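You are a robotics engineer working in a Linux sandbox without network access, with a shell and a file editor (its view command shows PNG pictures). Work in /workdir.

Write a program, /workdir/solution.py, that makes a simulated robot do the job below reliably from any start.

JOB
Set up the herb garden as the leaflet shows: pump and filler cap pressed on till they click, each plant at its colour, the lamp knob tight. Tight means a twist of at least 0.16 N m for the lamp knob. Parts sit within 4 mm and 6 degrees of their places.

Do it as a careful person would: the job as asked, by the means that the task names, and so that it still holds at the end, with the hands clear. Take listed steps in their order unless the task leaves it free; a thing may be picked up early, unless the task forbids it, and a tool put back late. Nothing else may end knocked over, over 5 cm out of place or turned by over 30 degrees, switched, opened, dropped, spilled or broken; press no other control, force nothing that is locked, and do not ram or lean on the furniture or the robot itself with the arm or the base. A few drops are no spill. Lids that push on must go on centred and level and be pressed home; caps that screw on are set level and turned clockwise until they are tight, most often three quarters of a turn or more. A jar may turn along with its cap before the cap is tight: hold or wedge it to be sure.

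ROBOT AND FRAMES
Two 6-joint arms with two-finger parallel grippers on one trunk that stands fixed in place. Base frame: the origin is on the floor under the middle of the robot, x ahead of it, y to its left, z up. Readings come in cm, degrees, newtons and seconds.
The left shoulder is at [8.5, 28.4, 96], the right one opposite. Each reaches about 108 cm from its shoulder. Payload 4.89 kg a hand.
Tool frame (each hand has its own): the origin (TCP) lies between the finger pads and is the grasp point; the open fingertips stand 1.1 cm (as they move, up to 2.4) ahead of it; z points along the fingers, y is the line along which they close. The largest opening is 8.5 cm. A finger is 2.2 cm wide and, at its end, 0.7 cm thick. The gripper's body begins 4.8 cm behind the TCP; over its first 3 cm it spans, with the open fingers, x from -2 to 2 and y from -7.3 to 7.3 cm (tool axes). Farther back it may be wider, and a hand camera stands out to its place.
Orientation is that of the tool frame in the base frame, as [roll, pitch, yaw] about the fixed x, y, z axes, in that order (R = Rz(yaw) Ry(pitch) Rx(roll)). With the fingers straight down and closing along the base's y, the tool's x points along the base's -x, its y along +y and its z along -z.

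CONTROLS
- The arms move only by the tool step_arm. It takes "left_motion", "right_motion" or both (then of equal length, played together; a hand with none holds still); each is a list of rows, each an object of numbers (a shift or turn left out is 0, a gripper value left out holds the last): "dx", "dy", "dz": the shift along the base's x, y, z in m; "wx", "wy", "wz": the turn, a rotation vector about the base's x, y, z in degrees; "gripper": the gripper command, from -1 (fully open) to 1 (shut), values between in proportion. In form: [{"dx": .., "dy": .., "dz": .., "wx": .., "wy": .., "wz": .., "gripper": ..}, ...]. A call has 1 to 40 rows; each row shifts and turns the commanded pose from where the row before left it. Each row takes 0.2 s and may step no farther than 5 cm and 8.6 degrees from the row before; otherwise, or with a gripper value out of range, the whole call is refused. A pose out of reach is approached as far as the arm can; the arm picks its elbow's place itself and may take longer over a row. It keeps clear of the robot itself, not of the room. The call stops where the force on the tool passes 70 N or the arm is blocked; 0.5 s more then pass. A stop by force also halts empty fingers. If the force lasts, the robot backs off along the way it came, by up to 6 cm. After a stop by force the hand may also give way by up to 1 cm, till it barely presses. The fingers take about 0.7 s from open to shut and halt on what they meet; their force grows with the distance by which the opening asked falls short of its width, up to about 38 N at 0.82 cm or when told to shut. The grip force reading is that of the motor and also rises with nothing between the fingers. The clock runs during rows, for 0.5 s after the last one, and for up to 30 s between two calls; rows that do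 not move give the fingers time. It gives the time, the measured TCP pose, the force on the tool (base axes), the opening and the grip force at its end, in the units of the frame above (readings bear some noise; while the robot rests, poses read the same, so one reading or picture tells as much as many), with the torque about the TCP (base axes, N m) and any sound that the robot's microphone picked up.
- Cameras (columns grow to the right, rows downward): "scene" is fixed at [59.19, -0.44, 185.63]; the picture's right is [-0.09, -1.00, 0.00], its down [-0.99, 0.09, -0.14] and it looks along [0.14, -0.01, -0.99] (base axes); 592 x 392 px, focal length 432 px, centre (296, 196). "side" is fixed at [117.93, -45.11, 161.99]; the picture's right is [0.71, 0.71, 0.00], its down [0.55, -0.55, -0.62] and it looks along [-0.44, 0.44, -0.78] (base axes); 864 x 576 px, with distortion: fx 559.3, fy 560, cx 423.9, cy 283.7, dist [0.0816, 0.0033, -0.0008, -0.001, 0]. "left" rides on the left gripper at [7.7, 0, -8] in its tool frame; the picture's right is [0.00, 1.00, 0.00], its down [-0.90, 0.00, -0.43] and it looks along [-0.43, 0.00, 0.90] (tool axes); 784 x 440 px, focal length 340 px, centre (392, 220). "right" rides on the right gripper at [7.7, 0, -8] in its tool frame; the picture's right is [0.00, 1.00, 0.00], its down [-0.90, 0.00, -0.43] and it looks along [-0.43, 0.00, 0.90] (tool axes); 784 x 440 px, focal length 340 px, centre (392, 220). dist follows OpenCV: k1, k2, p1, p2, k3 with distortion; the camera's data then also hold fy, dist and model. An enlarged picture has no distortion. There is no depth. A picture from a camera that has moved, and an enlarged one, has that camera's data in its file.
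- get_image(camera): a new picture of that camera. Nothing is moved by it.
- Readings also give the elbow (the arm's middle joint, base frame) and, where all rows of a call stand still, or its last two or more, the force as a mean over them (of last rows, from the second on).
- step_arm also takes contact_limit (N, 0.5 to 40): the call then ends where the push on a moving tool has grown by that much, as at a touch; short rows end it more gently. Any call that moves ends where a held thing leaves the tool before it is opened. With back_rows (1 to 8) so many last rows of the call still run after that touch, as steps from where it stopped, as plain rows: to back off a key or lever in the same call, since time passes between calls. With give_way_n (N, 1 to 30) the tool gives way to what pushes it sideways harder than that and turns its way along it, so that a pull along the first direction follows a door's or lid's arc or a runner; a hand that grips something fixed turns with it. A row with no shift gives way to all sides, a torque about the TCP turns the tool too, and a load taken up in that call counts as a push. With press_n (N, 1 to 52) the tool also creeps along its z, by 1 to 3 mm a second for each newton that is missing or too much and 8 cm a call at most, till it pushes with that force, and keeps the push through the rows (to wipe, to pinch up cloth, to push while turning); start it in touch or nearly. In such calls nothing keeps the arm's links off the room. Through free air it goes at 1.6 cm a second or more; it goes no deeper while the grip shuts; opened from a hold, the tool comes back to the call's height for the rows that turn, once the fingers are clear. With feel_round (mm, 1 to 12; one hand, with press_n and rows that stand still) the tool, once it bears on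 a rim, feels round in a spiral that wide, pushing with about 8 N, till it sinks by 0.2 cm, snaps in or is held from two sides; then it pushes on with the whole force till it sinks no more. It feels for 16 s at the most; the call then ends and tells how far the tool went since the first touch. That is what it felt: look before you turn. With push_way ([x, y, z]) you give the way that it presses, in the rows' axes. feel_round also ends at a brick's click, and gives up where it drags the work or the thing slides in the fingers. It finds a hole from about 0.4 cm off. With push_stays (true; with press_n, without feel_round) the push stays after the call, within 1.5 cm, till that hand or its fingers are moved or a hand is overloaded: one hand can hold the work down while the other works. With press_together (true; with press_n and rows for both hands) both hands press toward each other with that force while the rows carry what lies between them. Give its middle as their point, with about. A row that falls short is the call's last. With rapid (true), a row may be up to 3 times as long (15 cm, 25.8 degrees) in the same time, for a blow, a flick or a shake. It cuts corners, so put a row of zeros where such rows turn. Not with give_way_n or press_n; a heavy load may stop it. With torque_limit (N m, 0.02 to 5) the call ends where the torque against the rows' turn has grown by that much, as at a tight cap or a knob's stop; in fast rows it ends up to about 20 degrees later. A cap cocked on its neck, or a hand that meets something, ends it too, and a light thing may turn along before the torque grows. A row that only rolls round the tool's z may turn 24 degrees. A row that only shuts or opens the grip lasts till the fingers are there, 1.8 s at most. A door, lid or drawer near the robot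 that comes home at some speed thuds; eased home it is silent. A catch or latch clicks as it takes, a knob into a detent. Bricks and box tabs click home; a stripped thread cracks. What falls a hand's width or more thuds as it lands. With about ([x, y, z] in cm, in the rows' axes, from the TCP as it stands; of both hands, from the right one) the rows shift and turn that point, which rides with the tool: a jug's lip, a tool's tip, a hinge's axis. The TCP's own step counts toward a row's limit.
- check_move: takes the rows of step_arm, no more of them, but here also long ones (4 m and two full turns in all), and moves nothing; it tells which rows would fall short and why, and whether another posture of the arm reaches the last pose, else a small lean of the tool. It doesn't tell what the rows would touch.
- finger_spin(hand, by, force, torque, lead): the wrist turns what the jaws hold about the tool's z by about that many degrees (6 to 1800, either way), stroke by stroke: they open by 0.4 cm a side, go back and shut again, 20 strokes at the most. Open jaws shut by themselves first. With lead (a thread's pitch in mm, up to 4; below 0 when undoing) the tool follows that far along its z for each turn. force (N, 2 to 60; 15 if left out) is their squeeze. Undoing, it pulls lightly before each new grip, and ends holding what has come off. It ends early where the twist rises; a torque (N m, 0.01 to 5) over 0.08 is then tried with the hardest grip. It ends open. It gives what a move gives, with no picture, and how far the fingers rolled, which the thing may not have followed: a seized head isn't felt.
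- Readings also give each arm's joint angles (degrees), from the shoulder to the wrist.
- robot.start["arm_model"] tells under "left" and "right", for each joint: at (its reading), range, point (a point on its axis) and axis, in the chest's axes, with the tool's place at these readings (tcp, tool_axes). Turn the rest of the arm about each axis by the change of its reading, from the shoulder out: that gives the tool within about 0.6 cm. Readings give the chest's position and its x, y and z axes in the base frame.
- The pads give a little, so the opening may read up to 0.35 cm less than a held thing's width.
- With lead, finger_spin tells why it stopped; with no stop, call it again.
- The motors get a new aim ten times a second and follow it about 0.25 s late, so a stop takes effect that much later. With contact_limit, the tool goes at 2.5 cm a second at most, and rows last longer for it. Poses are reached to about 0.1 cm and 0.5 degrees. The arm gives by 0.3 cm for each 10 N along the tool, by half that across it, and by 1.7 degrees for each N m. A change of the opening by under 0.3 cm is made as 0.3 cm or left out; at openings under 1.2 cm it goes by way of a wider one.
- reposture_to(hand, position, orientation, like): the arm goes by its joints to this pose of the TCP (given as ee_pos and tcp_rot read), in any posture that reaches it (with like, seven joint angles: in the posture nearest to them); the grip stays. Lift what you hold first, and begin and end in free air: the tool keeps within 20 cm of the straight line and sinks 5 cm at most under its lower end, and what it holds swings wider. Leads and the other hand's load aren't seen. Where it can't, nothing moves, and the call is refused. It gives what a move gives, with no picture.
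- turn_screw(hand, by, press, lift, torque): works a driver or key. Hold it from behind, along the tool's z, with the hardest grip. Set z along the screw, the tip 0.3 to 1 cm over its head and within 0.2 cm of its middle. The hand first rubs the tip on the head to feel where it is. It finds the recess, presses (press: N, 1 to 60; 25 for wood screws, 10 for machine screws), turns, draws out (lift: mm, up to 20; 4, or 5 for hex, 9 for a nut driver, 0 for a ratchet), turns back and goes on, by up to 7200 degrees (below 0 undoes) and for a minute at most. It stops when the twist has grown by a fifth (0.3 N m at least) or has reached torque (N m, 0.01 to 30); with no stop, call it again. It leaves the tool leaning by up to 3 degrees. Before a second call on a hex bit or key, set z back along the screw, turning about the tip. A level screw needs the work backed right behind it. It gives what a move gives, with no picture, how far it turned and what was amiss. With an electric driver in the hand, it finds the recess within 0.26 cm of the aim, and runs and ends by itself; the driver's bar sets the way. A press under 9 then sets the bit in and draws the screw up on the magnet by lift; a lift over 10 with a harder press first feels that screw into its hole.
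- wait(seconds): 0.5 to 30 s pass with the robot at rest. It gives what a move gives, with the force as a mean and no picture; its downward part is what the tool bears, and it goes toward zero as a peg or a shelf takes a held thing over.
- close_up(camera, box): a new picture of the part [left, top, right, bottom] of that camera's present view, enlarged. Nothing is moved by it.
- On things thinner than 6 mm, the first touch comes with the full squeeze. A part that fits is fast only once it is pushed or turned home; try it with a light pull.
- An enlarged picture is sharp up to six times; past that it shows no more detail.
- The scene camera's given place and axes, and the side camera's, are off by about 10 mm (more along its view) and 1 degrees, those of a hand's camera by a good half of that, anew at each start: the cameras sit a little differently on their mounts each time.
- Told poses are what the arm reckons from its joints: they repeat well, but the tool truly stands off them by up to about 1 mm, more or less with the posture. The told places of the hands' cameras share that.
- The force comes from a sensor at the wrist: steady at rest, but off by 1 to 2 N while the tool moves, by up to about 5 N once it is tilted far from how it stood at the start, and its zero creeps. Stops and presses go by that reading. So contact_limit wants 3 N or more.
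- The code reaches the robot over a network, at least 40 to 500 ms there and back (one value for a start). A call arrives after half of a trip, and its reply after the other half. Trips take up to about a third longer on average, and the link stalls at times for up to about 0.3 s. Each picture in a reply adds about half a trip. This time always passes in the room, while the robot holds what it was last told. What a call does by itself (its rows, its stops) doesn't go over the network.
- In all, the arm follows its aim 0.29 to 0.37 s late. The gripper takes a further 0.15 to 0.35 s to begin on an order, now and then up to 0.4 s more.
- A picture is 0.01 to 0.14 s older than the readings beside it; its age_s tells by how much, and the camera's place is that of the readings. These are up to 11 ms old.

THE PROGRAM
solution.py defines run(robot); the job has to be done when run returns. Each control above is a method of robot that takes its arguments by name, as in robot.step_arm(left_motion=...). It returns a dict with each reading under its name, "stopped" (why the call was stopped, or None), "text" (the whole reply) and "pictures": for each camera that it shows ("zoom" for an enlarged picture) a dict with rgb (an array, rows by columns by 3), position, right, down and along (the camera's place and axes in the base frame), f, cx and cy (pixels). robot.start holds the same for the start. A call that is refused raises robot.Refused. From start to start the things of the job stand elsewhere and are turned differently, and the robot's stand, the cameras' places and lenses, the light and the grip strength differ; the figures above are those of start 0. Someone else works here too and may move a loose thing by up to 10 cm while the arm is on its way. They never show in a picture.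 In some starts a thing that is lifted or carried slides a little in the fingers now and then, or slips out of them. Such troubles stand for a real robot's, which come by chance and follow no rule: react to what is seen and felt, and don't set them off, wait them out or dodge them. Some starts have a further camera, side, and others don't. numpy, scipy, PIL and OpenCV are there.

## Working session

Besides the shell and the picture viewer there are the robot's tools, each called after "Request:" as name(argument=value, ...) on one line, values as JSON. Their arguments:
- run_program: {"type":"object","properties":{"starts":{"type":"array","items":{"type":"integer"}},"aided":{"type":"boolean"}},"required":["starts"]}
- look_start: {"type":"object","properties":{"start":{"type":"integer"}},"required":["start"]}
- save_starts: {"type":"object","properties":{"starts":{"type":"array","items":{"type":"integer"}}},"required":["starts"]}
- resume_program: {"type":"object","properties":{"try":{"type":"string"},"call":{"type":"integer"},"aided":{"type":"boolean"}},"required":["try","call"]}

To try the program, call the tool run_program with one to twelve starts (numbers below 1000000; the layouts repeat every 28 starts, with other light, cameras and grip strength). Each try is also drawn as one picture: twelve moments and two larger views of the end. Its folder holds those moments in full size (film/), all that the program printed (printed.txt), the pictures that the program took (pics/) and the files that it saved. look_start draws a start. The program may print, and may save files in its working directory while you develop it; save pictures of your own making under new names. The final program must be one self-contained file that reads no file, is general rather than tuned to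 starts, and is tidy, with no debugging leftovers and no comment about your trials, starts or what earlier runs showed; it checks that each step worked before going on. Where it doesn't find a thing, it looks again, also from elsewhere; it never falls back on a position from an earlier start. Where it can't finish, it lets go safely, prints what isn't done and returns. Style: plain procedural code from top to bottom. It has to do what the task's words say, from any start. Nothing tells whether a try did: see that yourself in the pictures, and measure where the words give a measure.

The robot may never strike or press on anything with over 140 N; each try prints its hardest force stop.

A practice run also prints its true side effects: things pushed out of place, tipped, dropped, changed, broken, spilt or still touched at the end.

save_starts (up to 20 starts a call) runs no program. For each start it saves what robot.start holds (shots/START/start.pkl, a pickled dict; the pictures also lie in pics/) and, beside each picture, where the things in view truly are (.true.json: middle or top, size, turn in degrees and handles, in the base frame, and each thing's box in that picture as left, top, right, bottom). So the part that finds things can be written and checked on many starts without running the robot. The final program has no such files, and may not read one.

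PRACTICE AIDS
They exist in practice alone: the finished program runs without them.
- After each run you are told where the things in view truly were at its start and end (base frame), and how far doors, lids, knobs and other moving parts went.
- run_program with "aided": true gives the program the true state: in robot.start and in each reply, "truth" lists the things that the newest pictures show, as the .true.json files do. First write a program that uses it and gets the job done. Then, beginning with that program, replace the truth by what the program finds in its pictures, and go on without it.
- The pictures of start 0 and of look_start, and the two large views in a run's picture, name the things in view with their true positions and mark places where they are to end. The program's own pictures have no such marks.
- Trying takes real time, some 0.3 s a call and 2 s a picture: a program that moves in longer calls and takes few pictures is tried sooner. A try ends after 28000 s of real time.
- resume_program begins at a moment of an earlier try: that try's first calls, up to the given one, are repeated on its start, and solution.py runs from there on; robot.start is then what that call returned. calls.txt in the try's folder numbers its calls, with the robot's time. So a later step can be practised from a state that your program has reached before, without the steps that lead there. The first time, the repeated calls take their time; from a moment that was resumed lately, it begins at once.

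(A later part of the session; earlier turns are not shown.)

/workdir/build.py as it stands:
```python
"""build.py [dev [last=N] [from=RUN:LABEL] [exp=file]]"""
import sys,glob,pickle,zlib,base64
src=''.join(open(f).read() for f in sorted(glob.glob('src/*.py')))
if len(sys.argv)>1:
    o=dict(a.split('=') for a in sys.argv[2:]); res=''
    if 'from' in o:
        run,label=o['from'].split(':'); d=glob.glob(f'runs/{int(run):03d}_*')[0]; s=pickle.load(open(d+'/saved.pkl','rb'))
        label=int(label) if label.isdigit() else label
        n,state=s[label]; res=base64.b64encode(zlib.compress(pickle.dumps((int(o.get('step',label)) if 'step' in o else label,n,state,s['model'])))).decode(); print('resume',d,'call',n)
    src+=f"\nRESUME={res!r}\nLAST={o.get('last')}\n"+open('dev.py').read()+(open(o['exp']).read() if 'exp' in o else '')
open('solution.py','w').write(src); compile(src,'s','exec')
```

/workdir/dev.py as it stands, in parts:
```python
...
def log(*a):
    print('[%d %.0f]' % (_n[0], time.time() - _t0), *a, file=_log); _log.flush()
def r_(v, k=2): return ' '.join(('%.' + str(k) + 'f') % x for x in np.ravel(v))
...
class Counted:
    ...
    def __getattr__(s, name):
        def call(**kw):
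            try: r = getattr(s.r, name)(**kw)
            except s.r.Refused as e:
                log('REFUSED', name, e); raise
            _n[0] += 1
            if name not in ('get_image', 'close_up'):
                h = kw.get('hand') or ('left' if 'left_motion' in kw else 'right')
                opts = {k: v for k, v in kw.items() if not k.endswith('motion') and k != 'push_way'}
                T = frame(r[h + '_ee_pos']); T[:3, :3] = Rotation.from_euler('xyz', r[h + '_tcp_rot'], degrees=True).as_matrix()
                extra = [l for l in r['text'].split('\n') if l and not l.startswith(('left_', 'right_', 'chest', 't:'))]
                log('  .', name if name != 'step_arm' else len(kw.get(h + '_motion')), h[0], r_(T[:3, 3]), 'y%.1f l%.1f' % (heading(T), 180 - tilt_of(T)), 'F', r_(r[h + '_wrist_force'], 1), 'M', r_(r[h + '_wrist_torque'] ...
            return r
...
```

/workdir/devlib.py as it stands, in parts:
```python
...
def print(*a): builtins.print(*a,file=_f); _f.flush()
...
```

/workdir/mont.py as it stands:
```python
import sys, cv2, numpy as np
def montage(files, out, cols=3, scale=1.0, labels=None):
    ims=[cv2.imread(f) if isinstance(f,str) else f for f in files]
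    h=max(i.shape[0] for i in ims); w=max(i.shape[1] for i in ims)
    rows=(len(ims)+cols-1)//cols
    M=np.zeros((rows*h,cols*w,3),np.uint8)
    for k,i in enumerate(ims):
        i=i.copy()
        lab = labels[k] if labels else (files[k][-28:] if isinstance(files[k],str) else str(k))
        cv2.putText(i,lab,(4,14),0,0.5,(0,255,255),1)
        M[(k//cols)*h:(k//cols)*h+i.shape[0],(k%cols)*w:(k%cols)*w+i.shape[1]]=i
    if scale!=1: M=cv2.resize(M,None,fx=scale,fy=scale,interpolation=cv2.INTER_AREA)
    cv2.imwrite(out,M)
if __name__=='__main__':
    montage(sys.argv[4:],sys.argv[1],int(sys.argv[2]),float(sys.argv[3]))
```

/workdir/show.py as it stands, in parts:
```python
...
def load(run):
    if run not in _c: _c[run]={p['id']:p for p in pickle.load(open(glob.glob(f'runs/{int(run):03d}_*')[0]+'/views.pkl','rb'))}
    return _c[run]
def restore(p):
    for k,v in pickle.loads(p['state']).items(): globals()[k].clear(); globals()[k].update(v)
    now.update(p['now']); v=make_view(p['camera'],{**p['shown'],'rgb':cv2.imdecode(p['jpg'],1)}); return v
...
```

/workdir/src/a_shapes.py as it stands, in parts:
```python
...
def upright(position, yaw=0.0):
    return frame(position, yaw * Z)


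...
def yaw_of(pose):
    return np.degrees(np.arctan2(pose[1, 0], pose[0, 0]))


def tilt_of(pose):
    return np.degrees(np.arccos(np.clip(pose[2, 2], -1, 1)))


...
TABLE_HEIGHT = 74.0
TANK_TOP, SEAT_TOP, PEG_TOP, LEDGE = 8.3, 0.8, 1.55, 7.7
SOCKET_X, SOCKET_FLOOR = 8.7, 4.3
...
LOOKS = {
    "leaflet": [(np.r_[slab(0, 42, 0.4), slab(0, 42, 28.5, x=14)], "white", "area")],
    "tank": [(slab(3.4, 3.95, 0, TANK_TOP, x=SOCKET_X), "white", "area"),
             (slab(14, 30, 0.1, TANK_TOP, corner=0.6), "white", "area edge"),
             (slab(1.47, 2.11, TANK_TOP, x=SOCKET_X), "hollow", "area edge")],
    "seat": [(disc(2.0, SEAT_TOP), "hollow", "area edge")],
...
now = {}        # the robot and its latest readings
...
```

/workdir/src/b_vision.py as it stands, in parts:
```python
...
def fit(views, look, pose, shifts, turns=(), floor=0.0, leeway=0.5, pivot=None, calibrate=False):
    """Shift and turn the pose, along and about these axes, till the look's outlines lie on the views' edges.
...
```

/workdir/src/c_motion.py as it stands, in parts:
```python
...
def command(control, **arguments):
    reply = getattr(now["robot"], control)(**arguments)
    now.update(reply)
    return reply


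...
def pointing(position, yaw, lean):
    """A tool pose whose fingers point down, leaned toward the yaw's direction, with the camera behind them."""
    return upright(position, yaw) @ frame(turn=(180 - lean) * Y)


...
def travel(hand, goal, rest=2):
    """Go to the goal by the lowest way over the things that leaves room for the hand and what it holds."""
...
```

```bash
cd /workdir && cut -c1-190 runs/008_start0/log.txt | head -170
```

```text
[0 0] ===== 0 call 0 t 0.0
[1 1]   . 1 l 64.58 39.03 106.37 y0.0 l0.0 F 0.7 -0.3 -0.3 M 0.04 0.10 0.00 w 8.53  left joints allow a turn about the tool's z of: [160.0, -180.0]
[2 1]   . 6 l 42.93 31.50 104.01 y0.0 l0.1 F 0.0 -0.4 -0.1 M 0.05 0.01 0.01 w 8.53  left joints allow a turn about the tool's z of: [170.0, -180.0]
[3 2]   . 1 r 54.01 -15.09 103.97 y-0.0 l0.0 F -0.8 -0.5 0.0 M 0.07 -0.10 -0.01 w 8.53  right joints allow a turn about the tool's z of: [160.0, -190.0]
[4 2]   . 5 r 43.00 -31.50 104.04 y0.0 l0.2 F -0.3 -0.4 0.2 M 0.06 -0.04 0.00 w 8.53  right joints allow a turn about the tool's z of: [180.0, -170.0]
[5 4]     search leaflet pic 5 reach 35 score 0.79 (101.33 -7.00 74.00 y5.0 t0.0)
[5 7]     search deck pic 5 reach 35 score 0.59 (67.33 5.00 74.00 y5.0 t0.0)
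[5 11]     search tank pic 5 reach 35 score 0.78 (85.20 4.28 74.00 y5.0 t0.0)
[5 14]     search full rack pic 5 reach 35 score 0.77 (69.37 34.74 74.00 y-25.0 t0.0)
[5 15]     search plant rack pic 5 reach 35 score 0.80 (91.63 36.37 74.00 y15.0 t0.0)
[5 16]     search block pic 5 reach 35 score 0.81 (90.45 -35.70 74.00 y-35.0 t0.0)
[5 19]     search lamp pic 5 reach 35 score 0.67 (71.60 -29.57 74.00 y0.0 t0.0)
[5 19]     search cap pic 5 reach 35 score 0.61 (95.40 -18.73 74.00 y0.0 t0.0)
[5 20]     search pump pic 5 reach 35 score 0.78 (79.12 -17.00 74.00 y0.0 t0.0)
[5 20]     search knob pic 5 reach 35 score 0.85 (82.60 -33.25 74.00 y0.0 t0.0)
[5 20]     search dome pic 5 reach 35 score 0.99 (88.20 -17.00 74.00 y0.0 t0.0)
[5 20]     search dome pic 5 reach 35 score 0.99 (96.12 -25.60 74.00 y0.0 t0.0)
[6 25]   . 10 l 61.70 4.93 101.70 y-0.1 l0.0 F -0.2 -1.2 -0.1 M 0.15 -0.02 -0.01 w 8.53  left joints allow a turn about the tool's z of: [190.0, -150.0]
[7 26]     search deck pic 7 reach 2.5 score 0.70 (69.33 5.00 74.00 y0.0 t0.0)
[7 26]     fit deck pic 7 (69.41 5.03 74.00 y1.6 t0.0) share 0.68 moved 0.08 0.03 0.00
[8 27]   . 9 l 58.92 11.13 95.08 y-29.9 l19.8 F -0.4 -0.6 -1.3 M 0.03 -0.12 0.02 w 8.53  left joints allow a turn about the tool's z of: [160.0, -180.0]
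[10 28]   . 11 l 68.75 8.42 96.08 y-80.1 l0.2 F 0.3 -0.2 -1.0 M 0.02 0.03 0.01 w 8.53  left joints allow a turn about the tool's z of: [110.0, -230.0]
[12 30]   . 9 l 69.27 4.72 96.33 y-119.8 l10.0 F -0.2 0.3 -0.6 M -0.03 -0.03 -0.02 w 8.53  left joints allow a turn about the tool's z of: [70.0, -270.0]
[14 32]   . 18 l 70.56 5.05 92.35 y-0.3 l10.1 F -0.2 -0.2 -0.7 M 0.01 -0.02 0.03 w 8.53  left joints allow a turn about the tool's z of: [190.0, -150.0]
[16 34]   . 9 l 67.33 3.17 94.15 y40.0 l0.4 F 0.1 0.4 -1.8 M -0.05 0.00 -0.01 w 8.53  left joints allow a turn about the tool's z of: [230.0, -110.0]
[17 35]     fit deck pic 7 (69.55 4.78 74.13 y2.5 t0.0) share 1.00 moved 0.14 -0.24 0.13
[18 36]   . 10 l 63.78 34.81 101.81 y0.4 l0.1 F 0.6 0.1 -0.6 M -0.03 0.07 0.00 w 8.53  left joints allow a turn about the tool's z of: [170.0, -180.0]
[19 36]     search deck pic 19 reach 2.5 score 0.77 (69.55 4.78 74.00 y2.5 t0.0)
[19 37]     fit deck pic 19 (69.59 4.79 74.00 y2.5 t0.0) share 1.00 moved 0.04 0.01 0.00
[19 37]     search basket rack pic 19 reach 2.5 score 0.88 (71.59 34.43 74.00 y-25.0 t0.0)
[19 37]     fit basket rack pic 19 (71.66 34.50 74.00 y-25.5 t0.0) share 0.79 moved 0.07 0.07 0.00
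[19 37]     search plant rack pic 19 reach 2.5 score 0.75 (94.19 36.09 74.00 y15.0 t0.0)
[19 37]     fit plant rack pic 19 (94.18 35.95 74.00 y16.7 t0.0) share 0.93 moved -0.00 -0.14 0.00
[20 38]   . 9 l 92.28 36.85 98.47 y-25.2 l0.2 F -0.5 0.1 -1.2 M -0.02 -0.09 0.01 w 8.53  left joints allow a turn about the tool's z of: [140.0, -200.0]
[21 38]     search plant rack pic 21 reach 2.5 score 0.82 (94.18 35.95 74.00 y16.7 t0.0)
[21 38]     fit plant rack pic 21 (94.25 35.90 74.00 y16.8 t0.0) share 0.89 moved 0.06 -0.05 0.00
[22 39]   . 9 l 92.32 35.06 98.47 y25.0 l0.1 F -0.4 0.4 -0.8 M -0.05 -0.06 -0.01 w 8.53  left joints allow a turn about the tool's z of: [190.0, -150.0]
[23 40]     search plant rack pic 23 reach 2.5 score 0.83 (94.25 35.90 74.00 y16.8 t0.0)
[23 40]     fit plant rack pic 23 (94.03 35.86 74.00 y16.8 t0.0) share 0.67 moved -0.22 -0.04 0.00
[24 41]   . 12 l 42.96 31.45 104.11 y0.2 l0.1 F 1.1 -0.7 -0.2 M 0.09 0.16 0.02 w 8.53  left joints allow a turn about the tool's z of: [170.0, -180.0]
[25 42]   . 12 r 63.97 4.82 101.75 y-0.0 l0.0 F -0.2 -0.2 0.2 M 0.05 -0.04 -0.02 w 8.53  right joints allow a turn about the tool's z of: [140.0, -200.0]
[26 43]     search deck pic 26 reach 2.5 score 0.71 (69.59 5.12 74.00 y2.5 t0.0)
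[26 43]     fit deck pic 26 (69.53 5.22 74.00 y2.0 t0.0) share 0.78 moved -0.05 0.10 0.00
[27 43]   . 9 r 59.05 -0.91 95.12 y29.9 l19.8 F 0.4 1.6 -0.5 M -0.16 0.06 -0.05 w 8.53  right joints allow a turn about the tool's z of: [180.0, -170.0]
[29 45]   . 11 r 68.91 1.82 96.10 y80.1 l0.2 F -0.9 -0.5 -0.3 M 0.08 -0.13 -0.01 w 8.53  right joints allow a turn about the tool's z of: [230.0, -120.0]
[31 47]   . 9 r 69.32 5.57 96.36 y120.1 l10.0 F -0.4 0.3 -0.6 M -0.04 -0.06 -0.01 w 8.53  right joints allow a turn about the tool's z of: [260.0, -80.0]
[33 49]   . 18 r 70.63 5.21 92.37 y-0.1 l9.7 F 0.0 -0.9 0.5 M 0.10 -0.02 -0.01 w 8.53  right joints allow a turn about the tool's z of: [150.0, -200.0]
[35 50]   . 9 r 67.42 7.01 94.17 y-40.0 l0.2 F -1.1 -0.5 -0.3 M 0.10 -0.16 0.00 w 8.53  right joints allow a turn about the tool's z of: [100.0, -240.0]
[36 51]     fit deck pic 26 (69.58 4.68 74.04 y2.5 t0.0) share 1.00 moved 0.04 -0.55 0.04
[37 52]   . 11 r 66.00 -29.52 101.77 y-0.1 l0.4 F -0.7 -0.4 -0.6 M 0.07 -0.08 0.01 w 8.53  right joints allow a turn about the tool's z of: [170.0, -170.0]
[38 53]     search block pic 38 reach 2.5 score 0.87 (92.45 -36.45 74.00 y-40.0 t0.0)
[38 53]     fit block pic 38 (92.42 -36.44 74.00 y-39.1 t0.0) share 0.71 moved -0.03 0.01 0.00
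[38 53]     search lamp pic 38 reach 2.5 score 0.75 (73.60 -30.24 74.00 y0.0 t0.0)
[38 53]     fit lamp pic 38 (73.53 -30.12 74.00 y-1.7 t0.0) share 1.00 moved -0.07 0.12 0.00
[38 53]     search cap pic 38 reach 2.5 score 0.72 (97.90 -19.35 74.00 y0.0 t0.0)
[38 53]     fit cap pic 38 (97.76 -19.37 74.00 y0.0 t0.0) share 1.00 moved -0.14 -0.02 0.00
[38 53]     search pump pic 38 reach 2.5 score 0.77 (81.12 -17.62 74.00 y0.0 t0.0)
[38 53]     fit pump pic 38 (81.16 -17.59 74.00 y0.0 t0.0) share 0.88 moved 0.04 0.03 0.00
[38 53]     search knob pic 38 reach 2.5 score 0.92 (84.72 -34.00 74.00 y0.0 t0.0)
[38 53]     fit knob pic 38 (84.77 -33.91 74.00 y0.0 t0.0) share 1.00 moved 0.05 0.09 0.00
[38 53]     search dome pic 38 reach 2.5 score 0.95 (90.33 -17.75 74.00 y0.0 t0.0)
[38 53]     fit dome pic 38 (90.33 -17.85 74.00 y0.0 t0.0) share 0.66 moved 0.01 -0.10 0.00
[38 53]     search dome pic 38 reach 2.5 score 0.98 (98.25 -26.48 74.00 y0.0 t0.0)
[38 53]     fit dome pic 38 (98.37 -26.51 74.00 y0.0 t0.0) share 0.60 moved 0.12 -0.04 0.00
[39 54]   . 8 r 89.71 -19.36 101.14 y-0.3 l5.1 F -0.6 -0.3 -0.5 M 0.05 -0.10 0.00 w 8.53  right joints allow a turn about the tool's z of: [160.0, -180.0]
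[40 55]     search block pic 40 reach 2.5 score 0.89 (92.55 -36.44 74.00 y-39.1 t0.0)
[40 55]     fit block pic 40 (92.43 -36.50 74.00 y-37.6 t0.0) share 0.57 moved -0.12 -0.06 0.00
[40 55]     search cap pic 40 reach 2.5 score 0.79 (97.76 -19.50 74.00 y0.0 t0.0)
[40 55]     fit cap pic 40 (97.80 -19.46 74.00 y0.0 t0.0) share 0.89 moved 0.04 0.04 0.00
[40 55]     search pump pic 40 reach 2.5 score 0.83 (81.16 -17.72 74.00 y0.0 t0.0)
[40 55]     fit pump pic 40 (81.15 -17.68 74.00 y0.0 t0.0) share 1.00 moved -0.01 0.03 0.00
[40 55]     search knob pic 40 reach 2.5 score 0.91 (84.77 -34.04 74.00 y0.0 t0.0)
[40 55]     fit knob pic 40 (84.68 -34.03 74.00 y0.0 t0.0) share 1.00 moved -0.09 0.01 0.00
[40 55]     search dome pic 40 reach 2.5 score 1.00 (90.33 -17.85 74.00 y0.0 t0.0)
[40 55]     fit dome pic 40 (90.32 -17.88 74.00 y0.0 t0.0) share 0.51 moved -0.01 -0.03 0.00
[40 55]     search dome pic 40 reach 2.5 score 0.99 (98.37 -26.51 74.00 y0.0 t0.0)
[40 55]     fit dome pic 40 (98.44 -26.67 74.00 y0.0 t0.0) share 0.31 moved 0.07 -0.16 0.00
[41 56]   . 8 r 77.24 4.32 101.16 y0.2 l5.1 F -0.3 -0.8 0.0 M 0.13 -0.05 0.01 w 8.53  right joints allow a turn about the tool's z of: [150.0, -200.0]
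[42 57]     search tank pic 42 reach 2.5 score 0.68 (87.45 3.78 74.00 y5.0 t0.0)
[42 57]     fit tank pic 42 (87.49 3.74 74.00 y4.7 t0.0) share 0.96 moved 0.04 -0.04 0.00
[42 57]     search plant rack pic 42 reach 2.5 score 0.93 (94.03 35.86 74.00 y16.8 t0.0)
[42 57]     fit plant rack pic 42 (94.16 35.82 74.00 y17.0 t0.0) share 0.76 moved 0.14 -0.04 0.00
[42 57]     search cap pic 42 reach 2.5 score 0.76 (97.80 -19.46 74.00 y0.0 t0.0)
[42 57]     fit cap pic 42 (97.79 -19.39 74.00 y0.0 t0.0) share 1.00 moved -0.01 0.07 0.00
[42 57]     search pump pic 42 reach 2.5 score 0.78 (81.15 -17.56 74.00 y0.0 t0.0)
[42 57]     fit pump pic 42 (81.20 -17.62 74.00 y0.0 t0.0) share 0.88 moved 0.05 -0.06 0.00
[42 57]     search dome pic 42 reach 2.5 score 0.98 (90.32 -17.63 74.00 y0.0 t0.0)
[42 57]     fit dome pic 42 (90.45 -17.59 74.00 y0.0 t0.0) share 0.48 moved 0.13 0.04 0.00
[42 57] ===== 1 call 42 t 81.7
[42 58]   choose pump 80.98 -17.68 77.76 y15 l10 slack 17.9
[43 59]   . 1 r 77.26 4.27 101.17 y0.1 l5.1 F -0.2 -0.6 0.0 M 0.10 -0.03 0.00 w 5.04  right joints allow a turn about the tool's z of: [150.0, -200.0]
[44 59]   . 9 r 79.60 -18.06 85.74 y15.2 l9.8 F 0.1 0.2 -0.4 M 0.00 0.02 0.00 w 5.04  right joints allow a turn about the tool's z of: [180.0, -160.0]
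[45 60]     search block pic 45 reach 2.5 score 0.91 (92.43 -36.38 74.00 y-37.6 t0.0)
[45 60]     fit block pic 45 (92.33 -36.46 74.00 y-37.6 t0.0) share 0.56 moved -0.10 -0.08 0.00
[45 60]     search pump pic 45 reach 2.5 score 0.81 (81.20 -17.62 74.00 y0.0 t0.0)
[45 60]     fit pump pic 45 (81.14 -17.70 74.00 y0.0 t0.0) share 0.89 moved -0.06 -0.08 0.00
[45 60]     search knob pic 45 reach 2.5 score 0.88 (84.68 -34.03 74.00 y0.0 t0.0)
[45 60]     fit knob pic 45 (84.77 -34.07 74.00 y0.0 t0.0) share 1.00 moved 0.08 -0.05 0.00
[45 60]     search pump pic 45 reach 2.5 score 0.85 (81.14 -17.70 74.00 y0.0 t0.0)
[45 61]     fit pump pic 45 (81.14 -17.70 74.00 y0.0 t0.0) share 0.88 moved -0.00 0.00 0.00
[45 61]   choose pump 80.92 -17.76 77.76 y15 l10 slack 18.0
[46 61]   . 1 r 80.09 -17.95 82.67 y14.8 l10.2 F 0.0 -0.2 -0.1 M 0.05 -0.02 0.02 w 5.04  right joints allow a turn about the tool's z of: [180.0, -160.0]
[47 63]   . 19 r 80.98 -17.80 77.74 y15.2 l9.9 F -0.6 0.6 -0.6 M -0.07 -0.09 -0.01 w 4.99 {'contact_limit': 7} right joints allow a turn about the tool's z of: [180.0, -160.0]
[48 64]   . 1 r 80.97 -17.79 77.76 y15.2 l9.9 F -0.9 0.5 -0.2 M -0.07 -0.09 -0.01 w 3.59  right joints allow a turn about the tool's z of: [180.0, -160.0]
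[49 64]   . 2 r 80.97 -17.81 78.90 y15.2 l9.9 F -0.3 -0.3 -2.1 M 0.07 -0.06 0.00 w 3.59  right joints allow a turn about the tool's z of: [180.0, -160.0]
[50 66]   . 12 r 87.20 3.77 88.07 y4.9 l9.8 F 0.0 0.7 -1.2 M -0.07 -0.01 -0.02 w 3.56  right joints allow a turn about the tool's z of: [150.0, -190.0]
[51 67]     fit pump pic 51 (87.46 3.63 84.30 y-10.3 t0.6) share 0.90 moved 0.08 -0.14 -0.01
[51 67]   grip 0.39 -0.15 3.71 part (87.46 3.63 84.30 y-10.3 t0.6)
[51 67]     search tank pic 51 reach 2.5 score 0.34 (87.49 3.74 74.00 y4.7 t0.0)
[51 67]     fit tank pic 51 (87.50 3.71 74.00 y4.7 t0.0) share 0.78 moved 0.01 -0.03 0.00
[52 69]   . 7 r 87.29 3.83 80.61 y4.9 l9.2 F -0.5 0.1 -0.8 M 0.00 -0.05 -0.01 w 3.56  right joints allow a turn about the tool's z of: [150.0, -190.0]
[53 71]   . 20 r 87.29 3.77 78.73 y4.8 l9.3 F -0.3 -0.4 0.7 M 0.02 -0.02 0.01 w 3.56 {'contact_limit': 6} right joints allow a turn about the tool's z of: [150.0, -190.0] / stopped in row 20
[53 71]   lower: high by 0.16
[54 73]   . 10 r 87.31 3.78 78.38 y5.0 l9.9 F -8.8 -5.4 29.8 M -0.03 0.06 0.07 w 3.56 {'press_n': 32} right joints allow a turn about the tool's z of: [150.0, -190.0] / heard: snap
[55 74]   . 3 r 87.31 3.78 78.38 y5.0 l9.8 F -5.5 -3.5 15.8 M -0.02 -0.09 0.02 w 3.56  right joints allow a turn about the tool's z of: [150.0, -190.0]
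[56 75]   . 1 r 87.27 3.76 78.27 y5.0 l9.9 F 0.0 -0.6 -0.1 M 0.12 0.00 0.02 w 4.99  right joints allow a turn about the tool's z of: [150.0, -190.0]
[57 76]   . 8 r 85.96 3.70 85.24 y5.0 l9.4 F -0.5 0.6 0.4 M -0.07 -0.05 -0.03 w 4.99  right joints allow a turn about the tool's z of: [150.0, -190.0]
[58 77]     search tank pic 58 reach 2.5 score 0.49 (87.50 3.71 74.00 y4.7 t0.0)
[58 77]     fit tank pic 58 (87.52 3.69 74.00 y4.7 t0.0) share 0.58 moved 0.02 -0.01 0.00
[58 77]     search pump pic 58 reach 2.5 score 0.81 (87.40 3.69 74.80 y4.7 t0.0)
[58 77]     fit pump pic 58 (87.48 3.67 74.80 y4.7 t0.0) share 0.53 moved 0.09 -0.03 0.00
[58 77] INSTALLED pump
[59 78]   . 14 r 42.90 -31.43 103.93 y-0.1 l0.1 F -0.7 -0.5 -0.2 M 0.07 -0.08 -0.01 w 4.99  right joints allow a turn about the tool's z of: [180.0, -170.0]
[59 78] ===== 2 call 59 t 118.5
[60 80]   . 13 l 83.76 3.68 100.46 y0.0 l4.8 F -0.1 0.6 -1.2 M -0.09 -0.03 0.01 w 8.53  left joints allow a turn about the tool's z of: [190.0, -150.0]
[61 80]     search tank pic 61 reach 2.5 score 0.76 (87.52 3.82 74.00 y4.7 t0.0)
[61 80]     fit tank pic 61 (87.48 3.80 74.00 y4.7 t0.0) share 0.98 moved -0.04 -0.02 0.00
[61 80]   choose deck 69.58 4.68 77.17 y3 l0 slack 18.9
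[62 81]   . 1 l 83.77 3.70 100.48 y-0.0 l4.8 F 0.0 0.7 -1.2 M -0.11 -0.02 0.01 w 4.52  left joints allow a turn about the tool's z of: [190.0, -150.0]
[63 82]   . 7 l 69.61 4.71 85.29 y2.4 l0.4 F 0.6 0.1 -0.3 M -0.02 0.08 0.01 w 4.52  left joints allow a turn about the tool's z of: [190.0, -150.0]
[64 83]     search deck pic 64 reach 2.5 score 0.73 (69.58 4.68 74.00 y2.5 t0.0)
[64 83]     fit deck pic 64 (69.59 4.78 74.00 y2.5 t0.0) share 1.00 moved 0.01 0.10 0.00
[64 83]     search deck pic 64 reach 2.5 score 0.73 (69.59 4.78 74.00 y2.5 t0.0)
[64 83]     fit deck pic 64 (69.59 4.78 74.00 y2.5 t0.0) share 1.00 moved 0.00 -0.00 0.00
[64 83]   choose deck 69.59 4.78 77.17 y2 l0 slack 18.9
[65 83]   . 1 l 69.55 4.81 82.25 y2.4 l0.1 F -0.2 0.2 -1.1 M -0.06 -0.05 0.00 w 4.52  left joints allow a turn about the tool's z of: [190.0, -150.0]
[66 85]   . 19 l 69.60 4.75 77.35 y2.4 l0.1 F -0.3 0.1 -1.5 M -0.02 -0.04 0.00 w 4.52 {'contact_limit': 7} left joints allow a turn about the tool's z of: [190.0, -150.0]
[67 86]   . 1 l 69.60 4.74 77.37 y2.4 l0.1 F -0.4 -0.1 -1.2 M -0.27 -0.08 -0.03 w 2.99  left joints allow a turn about the tool's z of: [190.0, -150.0]
[68 87]   . 2 l 69.62 4.76 78.60 y2.4 l0.1 F 0.5 -0.2 -2.6 M 0.02 0.07 -0.02 w 2.99  left joints allow a turn about the tool's z of: [190.0, -150.0]
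[69 89]   . 12 l 87.49 3.76 87.51 y4.5 l0.1 F 0.4 0.3 -2.3 M -0.06 0.05 0.00 w 2.99  left joints allow a turn about the tool's z of: [190.0, -150.0]
[70 90]     fit deck pic 70 (87.43 3.71 83.58 y4.6 t0.1) share 0.87 moved -0.05 -0.09 -0.56
[70 90]   grip 0.06 -0.04 3.81 part (87.43 3.71 83.58 y4.6 t0.1)
[71 91]   . 3 l 87.52 3.84 86.83 y5.0 l0.1 F 1.1 -0.8 -1.9 M 0.11 0.15 0.01 w 2.99  left joints allow a turn about the tool's z of: [190.0, -150.0]
[72 93]   . 13 l 87.52 3.87 85.36 y4.6 l0.3 F 1.4 -0.9 -0.5 M 0.29 0.11 0.06 w 2.99 {'contact_limit': 4} left joints allow a turn about the tool's z of: [190.0, -150.0]
[72 93]   lower: high by -0.27
[73 94]   . 1 l 87.52 3.89 85.27 y4.6 l0.3 F 0.1 0.1 -1.4 M -0.04 0.01 0.00 w 4.6  left joints allow a turn about the tool's z of: [190.0, -150.0]
[74 95]   . 8 l 87.49 3.93 93.28 y4.6 l0.3 F 0.4 -0.5 -1.2 M 0.06 0.06 -0.01 w 4.6  left joints allow a turn about the tool's z of: [190.0, -150.0]
[75 95]     search tank pic 75 reach 2.5 score 0.25 (87.35 3.80 74.00 y4.7 t0.0)
[75 95] Traceback (most recent call last):
  File "solution.py", line 1071, in run
    _run(Counted(robot))
    ~~~~^^^^^^^^^^^^^^^^
  File "solution.py", line 997, in run
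    step()
    ~~~~^^
  File "solution.py", line 1056, in g
    checkpoint(index); step()
                       ~~~~^^
  File "solution.py", line 988, in fit_deck
    install("left", "deck", "tank", frame(LEDGE * Z), DECK_TOP, 2.5, set_in)
    ~~~~~~~^^^^^^^^^^^^^^^^^^^^^^^^^^^^^^^^^^^^^^^^^^^^^^^^^^^^^^^^^^^^^^^^^
  File "solution.py", line 1030, in g
    r = f(*a, **k); after(r, *a, **k); return r
  File "solution.py", line 963, in install
    locate(view, name)
    ~~~~~~^^^^^^^^^^^^
  File "solution.py", line 669, in locate
    score, pose = search(sought, look, poses, (reach, reach), floor, ground_of(name))[0]
                  ~~~~~~^^^^^^^^^^^^^^^^^^^^^^^^^^^^^^^^^^^^^^^^^^^^^^^^^^^^^^^^^^^^^
  File "solution.py", line 1042, in search
```

```bash
cd /workdir && sed -i "s/if l and not l.startswith(('left_', 'right_', 'chest', 't:'))\]/if l and not l.startswith(('left_', 'right_', 'chest', 't:')) and 'joints allow' not in l]/" dev.py && python3 show.py 8 51 58 70 75 cols=2 scale=1 && cat > t5.py <<'EOF'
exec(open('show.py').read().split("if __name__")[0])
v=restore(load(8)[75])
p,q=fit([v],LOOKS['deck'],upright([87.5,3.9,81.5],4.6),[X,Y,Z],[X,Y,Z]); print(p[:3,3],yaw_of(p),tilt_of(p),q)
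EOF
python3 t5.py
```

```text
[87.43368809  3.81904831 81.42489121] 4.415550357677826 0.07013031521822473 1.0
```

View /workdir/v/a.png

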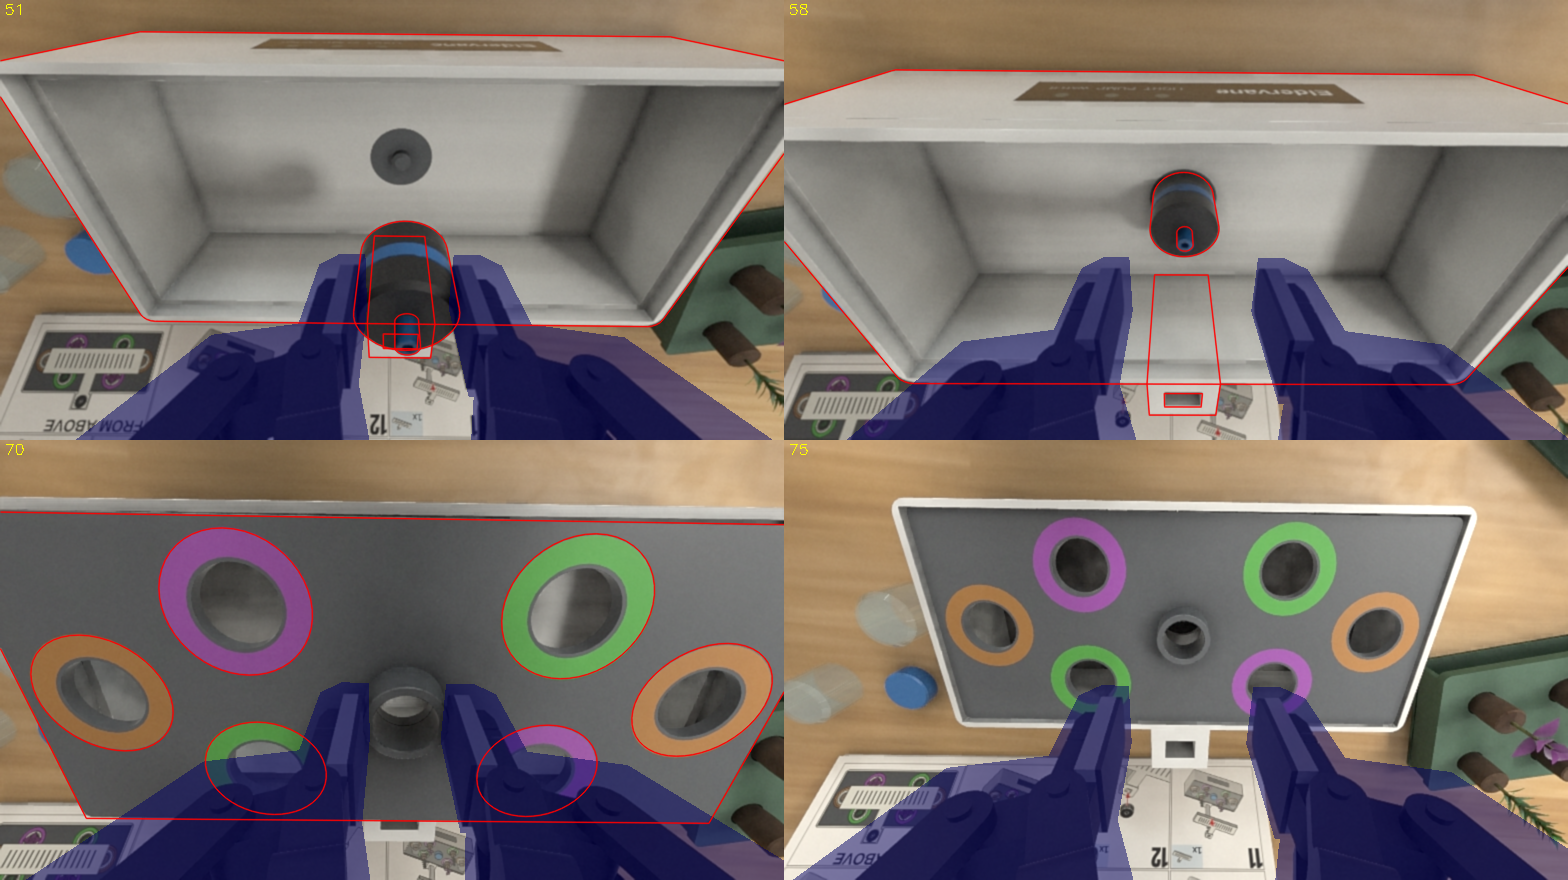

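```bash
cd /workdir && sed -i 's/TANK_TOP, SEAT_TOP, PEG_TOP, LEDGE = 8.3, 0.8, 1.55, 7.7/TANK_TOP, SEAT_TOP, PEG_TOP, LEDGE = 8.3, 0.8, 1.55, 7.4/' src/a_shapes.py && cat > x1.py <<'EOF'
def experiment():
    h='right'
    travel(h,pointing((75,-20,98),0,0))
    def st(tag,rows,**k):
        command('step_arm',right_motion=rows,**k); log(tag,r_(now[h+'_tcp_rot'],1))
    _n0=0
    st('still',[{}]*3); st('still',[{}]*3)
    for i in range(8): st('dz-.03',[{'dz':-.0003}])
    for i in range(8): st('dz+.03',[{'dz':.0003}])
    for i in range(6): st('dy+.03',[{'dy':.0003}])
    for i in range(6): st('wx+.15',[{'wx':.15}])
    for i in range(4): st('wx-.15',[{'wx':-.15}])
    st('dz-5',[{'dz':-.0025}]*20+[{}]*2,contact_limit=7); st('still',[{}]*3)
    st('dz+5',[{'dz':.025}]*2); st('still',[{}]*3)
    st('dz-5',[{'dz':-.025}]*2); st('still',[{}]*3)
EOF
python3 build.py dev from=8:1 exp=x1.py
```

```text
resume runs/008_start0 call 42
```

Request:
resume_program(try="008_start0", call=42, aided=true)

```text
start 0: the program ran to its end; ended at 127 s after 41 calls; force stops 0; side effects: none; picture: runs/009_start0/film.png
truly, at the start (base frame, cm): garden tank middle [89.2, 4.0, 78.1], turned -85.0 degrees; planting deck middle [69.6, 4.8, 75.1], turned -88.0 degrees; grow basket middle [71.7, 41.4, 76.9], turned -116.0 degrees; purple basil seedling middle [95.5, 42.8, 78.8], turned -73.0 degrees; grow basket middle [69.0, 35.8, 76.9], turned -116.0 degrees; purple basil seedling middle [93.1, 29.1, 78.8], turned -23.0 degrees; grow basket middle [66.3, 30.2, 76.9], turned -116.0 degrees; rosemary seedling middle [99.1, 30.9, 79.9], turned 27.0 degrees; grow basket middle [77.3, 38.7, 76.9], turned -116.0 degrees; rosemary seedling middle [91.3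, 35.1, 79.9], turned 77.0 degrees; grow basket middle [74.6, 33.1, 76.9], turned -116.0 degrees; seed plug middle [89.6, 41.0, 77.2], turned 127.0 degrees; grow basket middle [71.9, 27.5, 76.9], turned -116.0 degrees; seed plug middle [97.3, 36.8, 77.2], turned 177.0 degrees; clear dome middle [90.4, -17.7, 75.8], turned -64.0 degrees; clear dome middle [98.4, -26.5, 75.8], turned -104.0 degrees
truly, at the end (base frame, cm): garden tank middle [89.2, 4.0, 78.1], turned -85.0 degrees; planting deck middle [69.6, 4.8, 75.1], turned -88.0 degrees; grow basket middle [71.7, 41.4, 76.9], turned -116.0 degrees; purple basil seedling middle [95.5, 42.8, 78.8], turned -73.0 degrees; grow basket middle [69.0, 35.8, 76.9], turned -116.0 degrees; purple basil seedling middle [93.1, 29.1, 78.8], turned -23.0 degrees; grow basket middle [66.3, 30.2, 76.9], turned -116.0 degrees; rosemary seedling middle [99.1, 30.9, 79.9], turned 27.0 degrees; grow basket middle [77.3, 38.7, 76.9], turned -116.0 degrees; rosemary seedling middle [91.3, 35.1, 79.9], turned 77.0 degrees; grow basket middle [74.6, 33.1, 76.9], turned -116.0 degrees; seed plug middle [89.6, 41.0, 77.2], turned 127.0 degrees; grow basket middle [71.9, 27.5, 76.9], turned -116.0 degrees; seed plug middle [97.3, 36.8, 77.2], turned 177.0 degrees; clear dome middle [90.4, -17.7, 75.8], turned -64.0 degrees; clear dome middle [98.4, -26.5, 75.8], turned -104.0 degrees
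```

```bash
cd /workdir && python3 - <<'EOF'
L=open('runs/009_start0/log.txt').read().split('\n')
prev=None
for l in L:
    w=l.split()
    if len(w)>6 and w[2]=='.': prev=' '.join(w[5:8])
    elif len(w)>2: print(w[2],prev,' '.join(w[3:]))
EOF
```

```text
still 75.00 -20.02 98.10 -179.9 0.0 -179.7
still 75.00 -20.02 98.10 -179.9 0.0 -179.7
dz-.03 75.00 -20.02 98.10 -179.9 0.0 -179.7
dz-.03 74.99 -20.02 98.00 -179.9 0.0 -179.7
dz-.03 74.99 -20.02 98.01 -179.9 0.0 -179.7
dz-.03 74.99 -20.02 98.00 -179.9 0.0 -179.7
dz-.03 75.00 -20.03 97.92 -179.9 0.0 -179.7
dz-.03 75.00 -20.03 97.92 -179.9 0.0 -179.7
dz-.03 75.00 -20.03 97.92 -179.9 0.0 -179.7
dz-.03 75.00 -20.03 97.92 -179.9 0.0 -179.7
dz+.03 75.00 -20.03 97.92 -179.9 0.0 -179.7
dz+.03 75.00 -20.03 97.92 -179.9 0.0 -179.7
dz+.03 75.00 -20.03 97.92 -179.9 0.0 -179.7
dz+.03 74.97 -20.06 98.02 -179.9 0.1 -179.7
dz+.03 74.97 -20.06 98.02 -179.9 0.0 -179.7
dz+.03 74.97 -20.06 98.02 -179.9 0.0 -179.7
dz+.03 74.97 -20.06 98.02 -179.9 0.0 -179.7
dz+.03 74.99 -20.03 98.13 -179.9 0.0 -179.7
dy+.03 74.99 -20.03 98.12 -179.9 0.0 -179.7
dy+.03 75.01 -19.89 98.11 -179.9 0.0 -179.7
dy+.03 75.01 -19.90 98.11 -179.9 0.0 -179.7
dy+.03 75.01 -19.90 98.11 -179.9 0.0 -179.7
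dy+.03 75.01 -19.83 98.11 -179.9 0.0 -179.7
dy+.03 75.01 -19.84 98.10 -179.9 0.0 -179.7
wx+.15 75.01 -19.84 98.10 -179.9 0.0 -179.7
wx+.15 75.01 -19.84 98.10 -179.9 0.0 -179.7
wx+.15 75.01 -19.86 98.09 179.6 0.1 -179.7
wx+.15 75.01 -19.85 98.11 179.6 0.1 -179.7
wx+.15 75.01 -19.85 98.10 179.6 0.1 -179.7
wx+.15 75.01 -19.87 98.09 179.1 0.1 -179.7
wx-.15 75.01 -19.86 98.11 179.1 0.1 -179.7
wx-.15 75.01 -19.84 98.12 179.6 0.1 -179.7
wx-.15 75.01 -19.85 98.11 179.6 0.1 -179.7
wx-.15 75.01 -19.85 98.11 179.6 0.1 -179.7
dz-5 75.01 -19.82 93.07 179.6 0.1 -179.7
still 75.01 -19.82 93.07 179.6 0.1 -179.7
dz+5 74.97 -19.82 98.07 179.6 0.1 -179.7
still 74.98 -19.82 98.06 179.6 0.1 -179.7
dz-5 75.02 -19.84 93.10 179.6 0.1 -179.7
still 75.01 -19.85 93.12 179.6 0.1 -179.7
===== 75.01 -19.85 93.12 end call 83 t 127.2
```

```bash
cd /workdir && cat > x1.py <<'EOF'
def experiment():
    h='right'
    travel(h,pointing((75,-20,98),0,0))
    def st(tag,rows,**k):
        command('step_arm',right_motion=rows,**k); log(tag,r_(now[h+'_tcp_rot'],1))
    st('still',[{}]*3)
    for i in range(8): st('dy+.137',[{'dy':.00137}])
    for i in range(6): st('wx+.7',[{'wx':.7}])
    for i in range(8): st('out-back+.02',[{'dy':.01},{'dy':-.0098}])
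    for i in range(6): st('turn-back+.1',[{'wx':3},{'wx':-2.9}])
EOF
python3 build.py dev from=8:1 exp=x1.py
```

```text
resume runs/008_start0 call 42
```

Request:
resume_program(try="008_start0", call=42)

```text
start 0: the program ran to its end; ended at 114 s after 30 calls; force stops 0; side effects: none; picture: runs/010_start0/film.png
truly, at the start (base frame, cm): garden tank middle [89.2, 4.0, 78.1], turned -85.0 degrees; planting deck middle [69.6, 4.8, 75.1], turned -88.0 degrees; grow basket middle [71.7, 41.4, 76.9], turned -116.0 degrees; purple basil seedling middle [95.5, 42.8, 78.8], turned -73.0 degrees; grow basket middle [69.0, 35.8, 76.9], turned -116.0 degrees; purple basil seedling middle [93.1, 29.1, 78.8], turned -23.0 degrees; grow basket middle [66.3, 30.2, 76.9], turned -116.0 degrees; rosemary seedling middle [99.1, 30.9, 79.9], turned 27.0 degrees; grow basket middle [77.3, 38.7, 76.9], turned -116.0 degrees; rosemary seedling middle [91.3, 35.1, 79.9], turned 77.0 degrees; grow basket middle [74.6, 33.1, 76.9], turned -116.0 degrees; seed plug middle [89.6, 41.0, 77.2], turned 127.0 degrees; grow basket middle [71.9, 27.5, 76.9], turned -116.0 degrees; seed plug middle [97.3, 36.8, 77.2], turned 177.0 degrees; clear dome middle [90.4, -17.7, 75.8], turned -64.0 degrees; clear dome middle [98.4, -26.5, 75.8], turned -104.0 degrees
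truly, at the end (base frame, cm): garden tank middle [89.2, 4.0, 78.1], turned -85.0 degrees; planting deck middle [69.6, 4.8, 75.1], turned -88.0 degrees; grow basket middle [71.7, 41.4, 76.9], turned -116.0 degrees; purple basil seedling middle [95.5, 42.8, 78.8], turned -73.0 degrees; grow basket middle [69.0, 35.8, 76.9], turned -116.0 degrees; purple basil seedling middle [93.1, 29.1, 78.8], turned -23.0 degrees; grow basket middle [66.3, 30.2, 76.9], turned -116.0 degrees; rosemary seedling middle [99.1, 30.9, 79.9], turned 27.0 degrees; grow basket middle [77.3, 38.7, 76.9], turned -116.0 degrees; rosemary seedling middle [91.3, 35.1, 79.9], turned 77.0 degrees; grow basket middle [74.6, 33.1, 76.9], turned -116.0 degrees; seed plug middle [89.6, 41.0, 77.2], turned 127.0 degrees; grow basket middle [71.9, 27.5, 76.9], turned -116.0 degrees; seed plug middle [97.3, 36.8, 77.2], turned 177.0 degrees; clear dome middle [90.4, -17.7, 75.8], turned -64.0 degrees; clear dome middle [98.4, -26.5, 75.8], turned -104.0 degrees
```

```bash
cd /workdir && python3 - <<'EOF'
L=open('runs/010_start0/log.txt').read().split('\n')
prev=None
for l in L:
    w=l.split()
    if len(w)>6 and w[2]=='.': prev=' '.join(w[5:8])
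    elif len(w)>2: print(w[2],prev,' '.join(w[3:]))
EOF
```

```text
still 74.95 -20.03 98.05 -179.9 0.0 -179.7
dy+.137 74.96 -19.86 98.05 -179.9 0.1 -179.7
dy+.137 74.96 -19.73 98.06 -179.9 0.0 -179.7
dy+.137 74.98 -19.62 98.06 -179.9 0.0 -179.7
dy+.137 75.01 -19.42 98.06 -179.9 0.0 -179.7
dy+.137 75.01 -19.33 98.06 -179.9 0.0 -179.7
dy+.137 74.94 -19.13 98.05 -179.9 0.1 -179.7
dy+.137 74.96 -19.03 98.06 -179.9 0.0 -179.7
dy+.137 74.95 -18.94 98.07 -179.9 0.0 -179.7
wx+.7 74.95 -18.91 98.07 179.6 0.1 -179.7
wx+.7 74.97 -18.95 98.07 178.8 -0.3 -179.7
wx+.7 74.95 -18.95 98.08 178.2 -0.3 -179.7
wx+.7 74.95 -18.90 98.06 177.3 -0.2 -179.7
wx+.7 74.94 -18.92 98.06 176.7 -0.1 -179.7
wx+.7 74.95 -18.93 98.05 175.9 0.0 -179.7
out-back+.02 74.95 -18.88 98.04 175.8 0.0 -179.7
out-back+.02 74.94 -18.85 98.04 175.8 0.0 -179.7
out-back+.02 74.93 -18.83 98.05 175.8 0.0 -179.7
out-back+.02 74.90 -18.80 98.07 175.8 0.0 -179.7
out-back+.02 74.92 -18.76 98.01 175.8 0.0 -179.7
out-back+.02 74.91 -18.73 98.02 175.8 0.0 -179.7
out-back+.02 74.95 -18.76 98.04 175.8 0.0 -179.7
out-back+.02 74.97 -18.72 98.04 175.8 0.0 -179.7
turn-back+.1 74.97 -18.75 98.04 175.8 0.0 -179.8
turn-back+.1 74.97 -18.74 98.06 175.6 -0.1 -179.8
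turn-back+.1 74.97 -18.73 98.07 175.5 -0.1 -179.7
turn-back+.1 74.99 -18.77 98.06 175.4 -0.1 -179.8
turn-back+.1 74.99 -18.73 98.07 175.4 0.0 -179.8
turn-back+.1 75.00 -18.75 98.06 175.3 0.0 -179.8
===== 75.00 -18.75 98.06 end call 72 t 114.0
```

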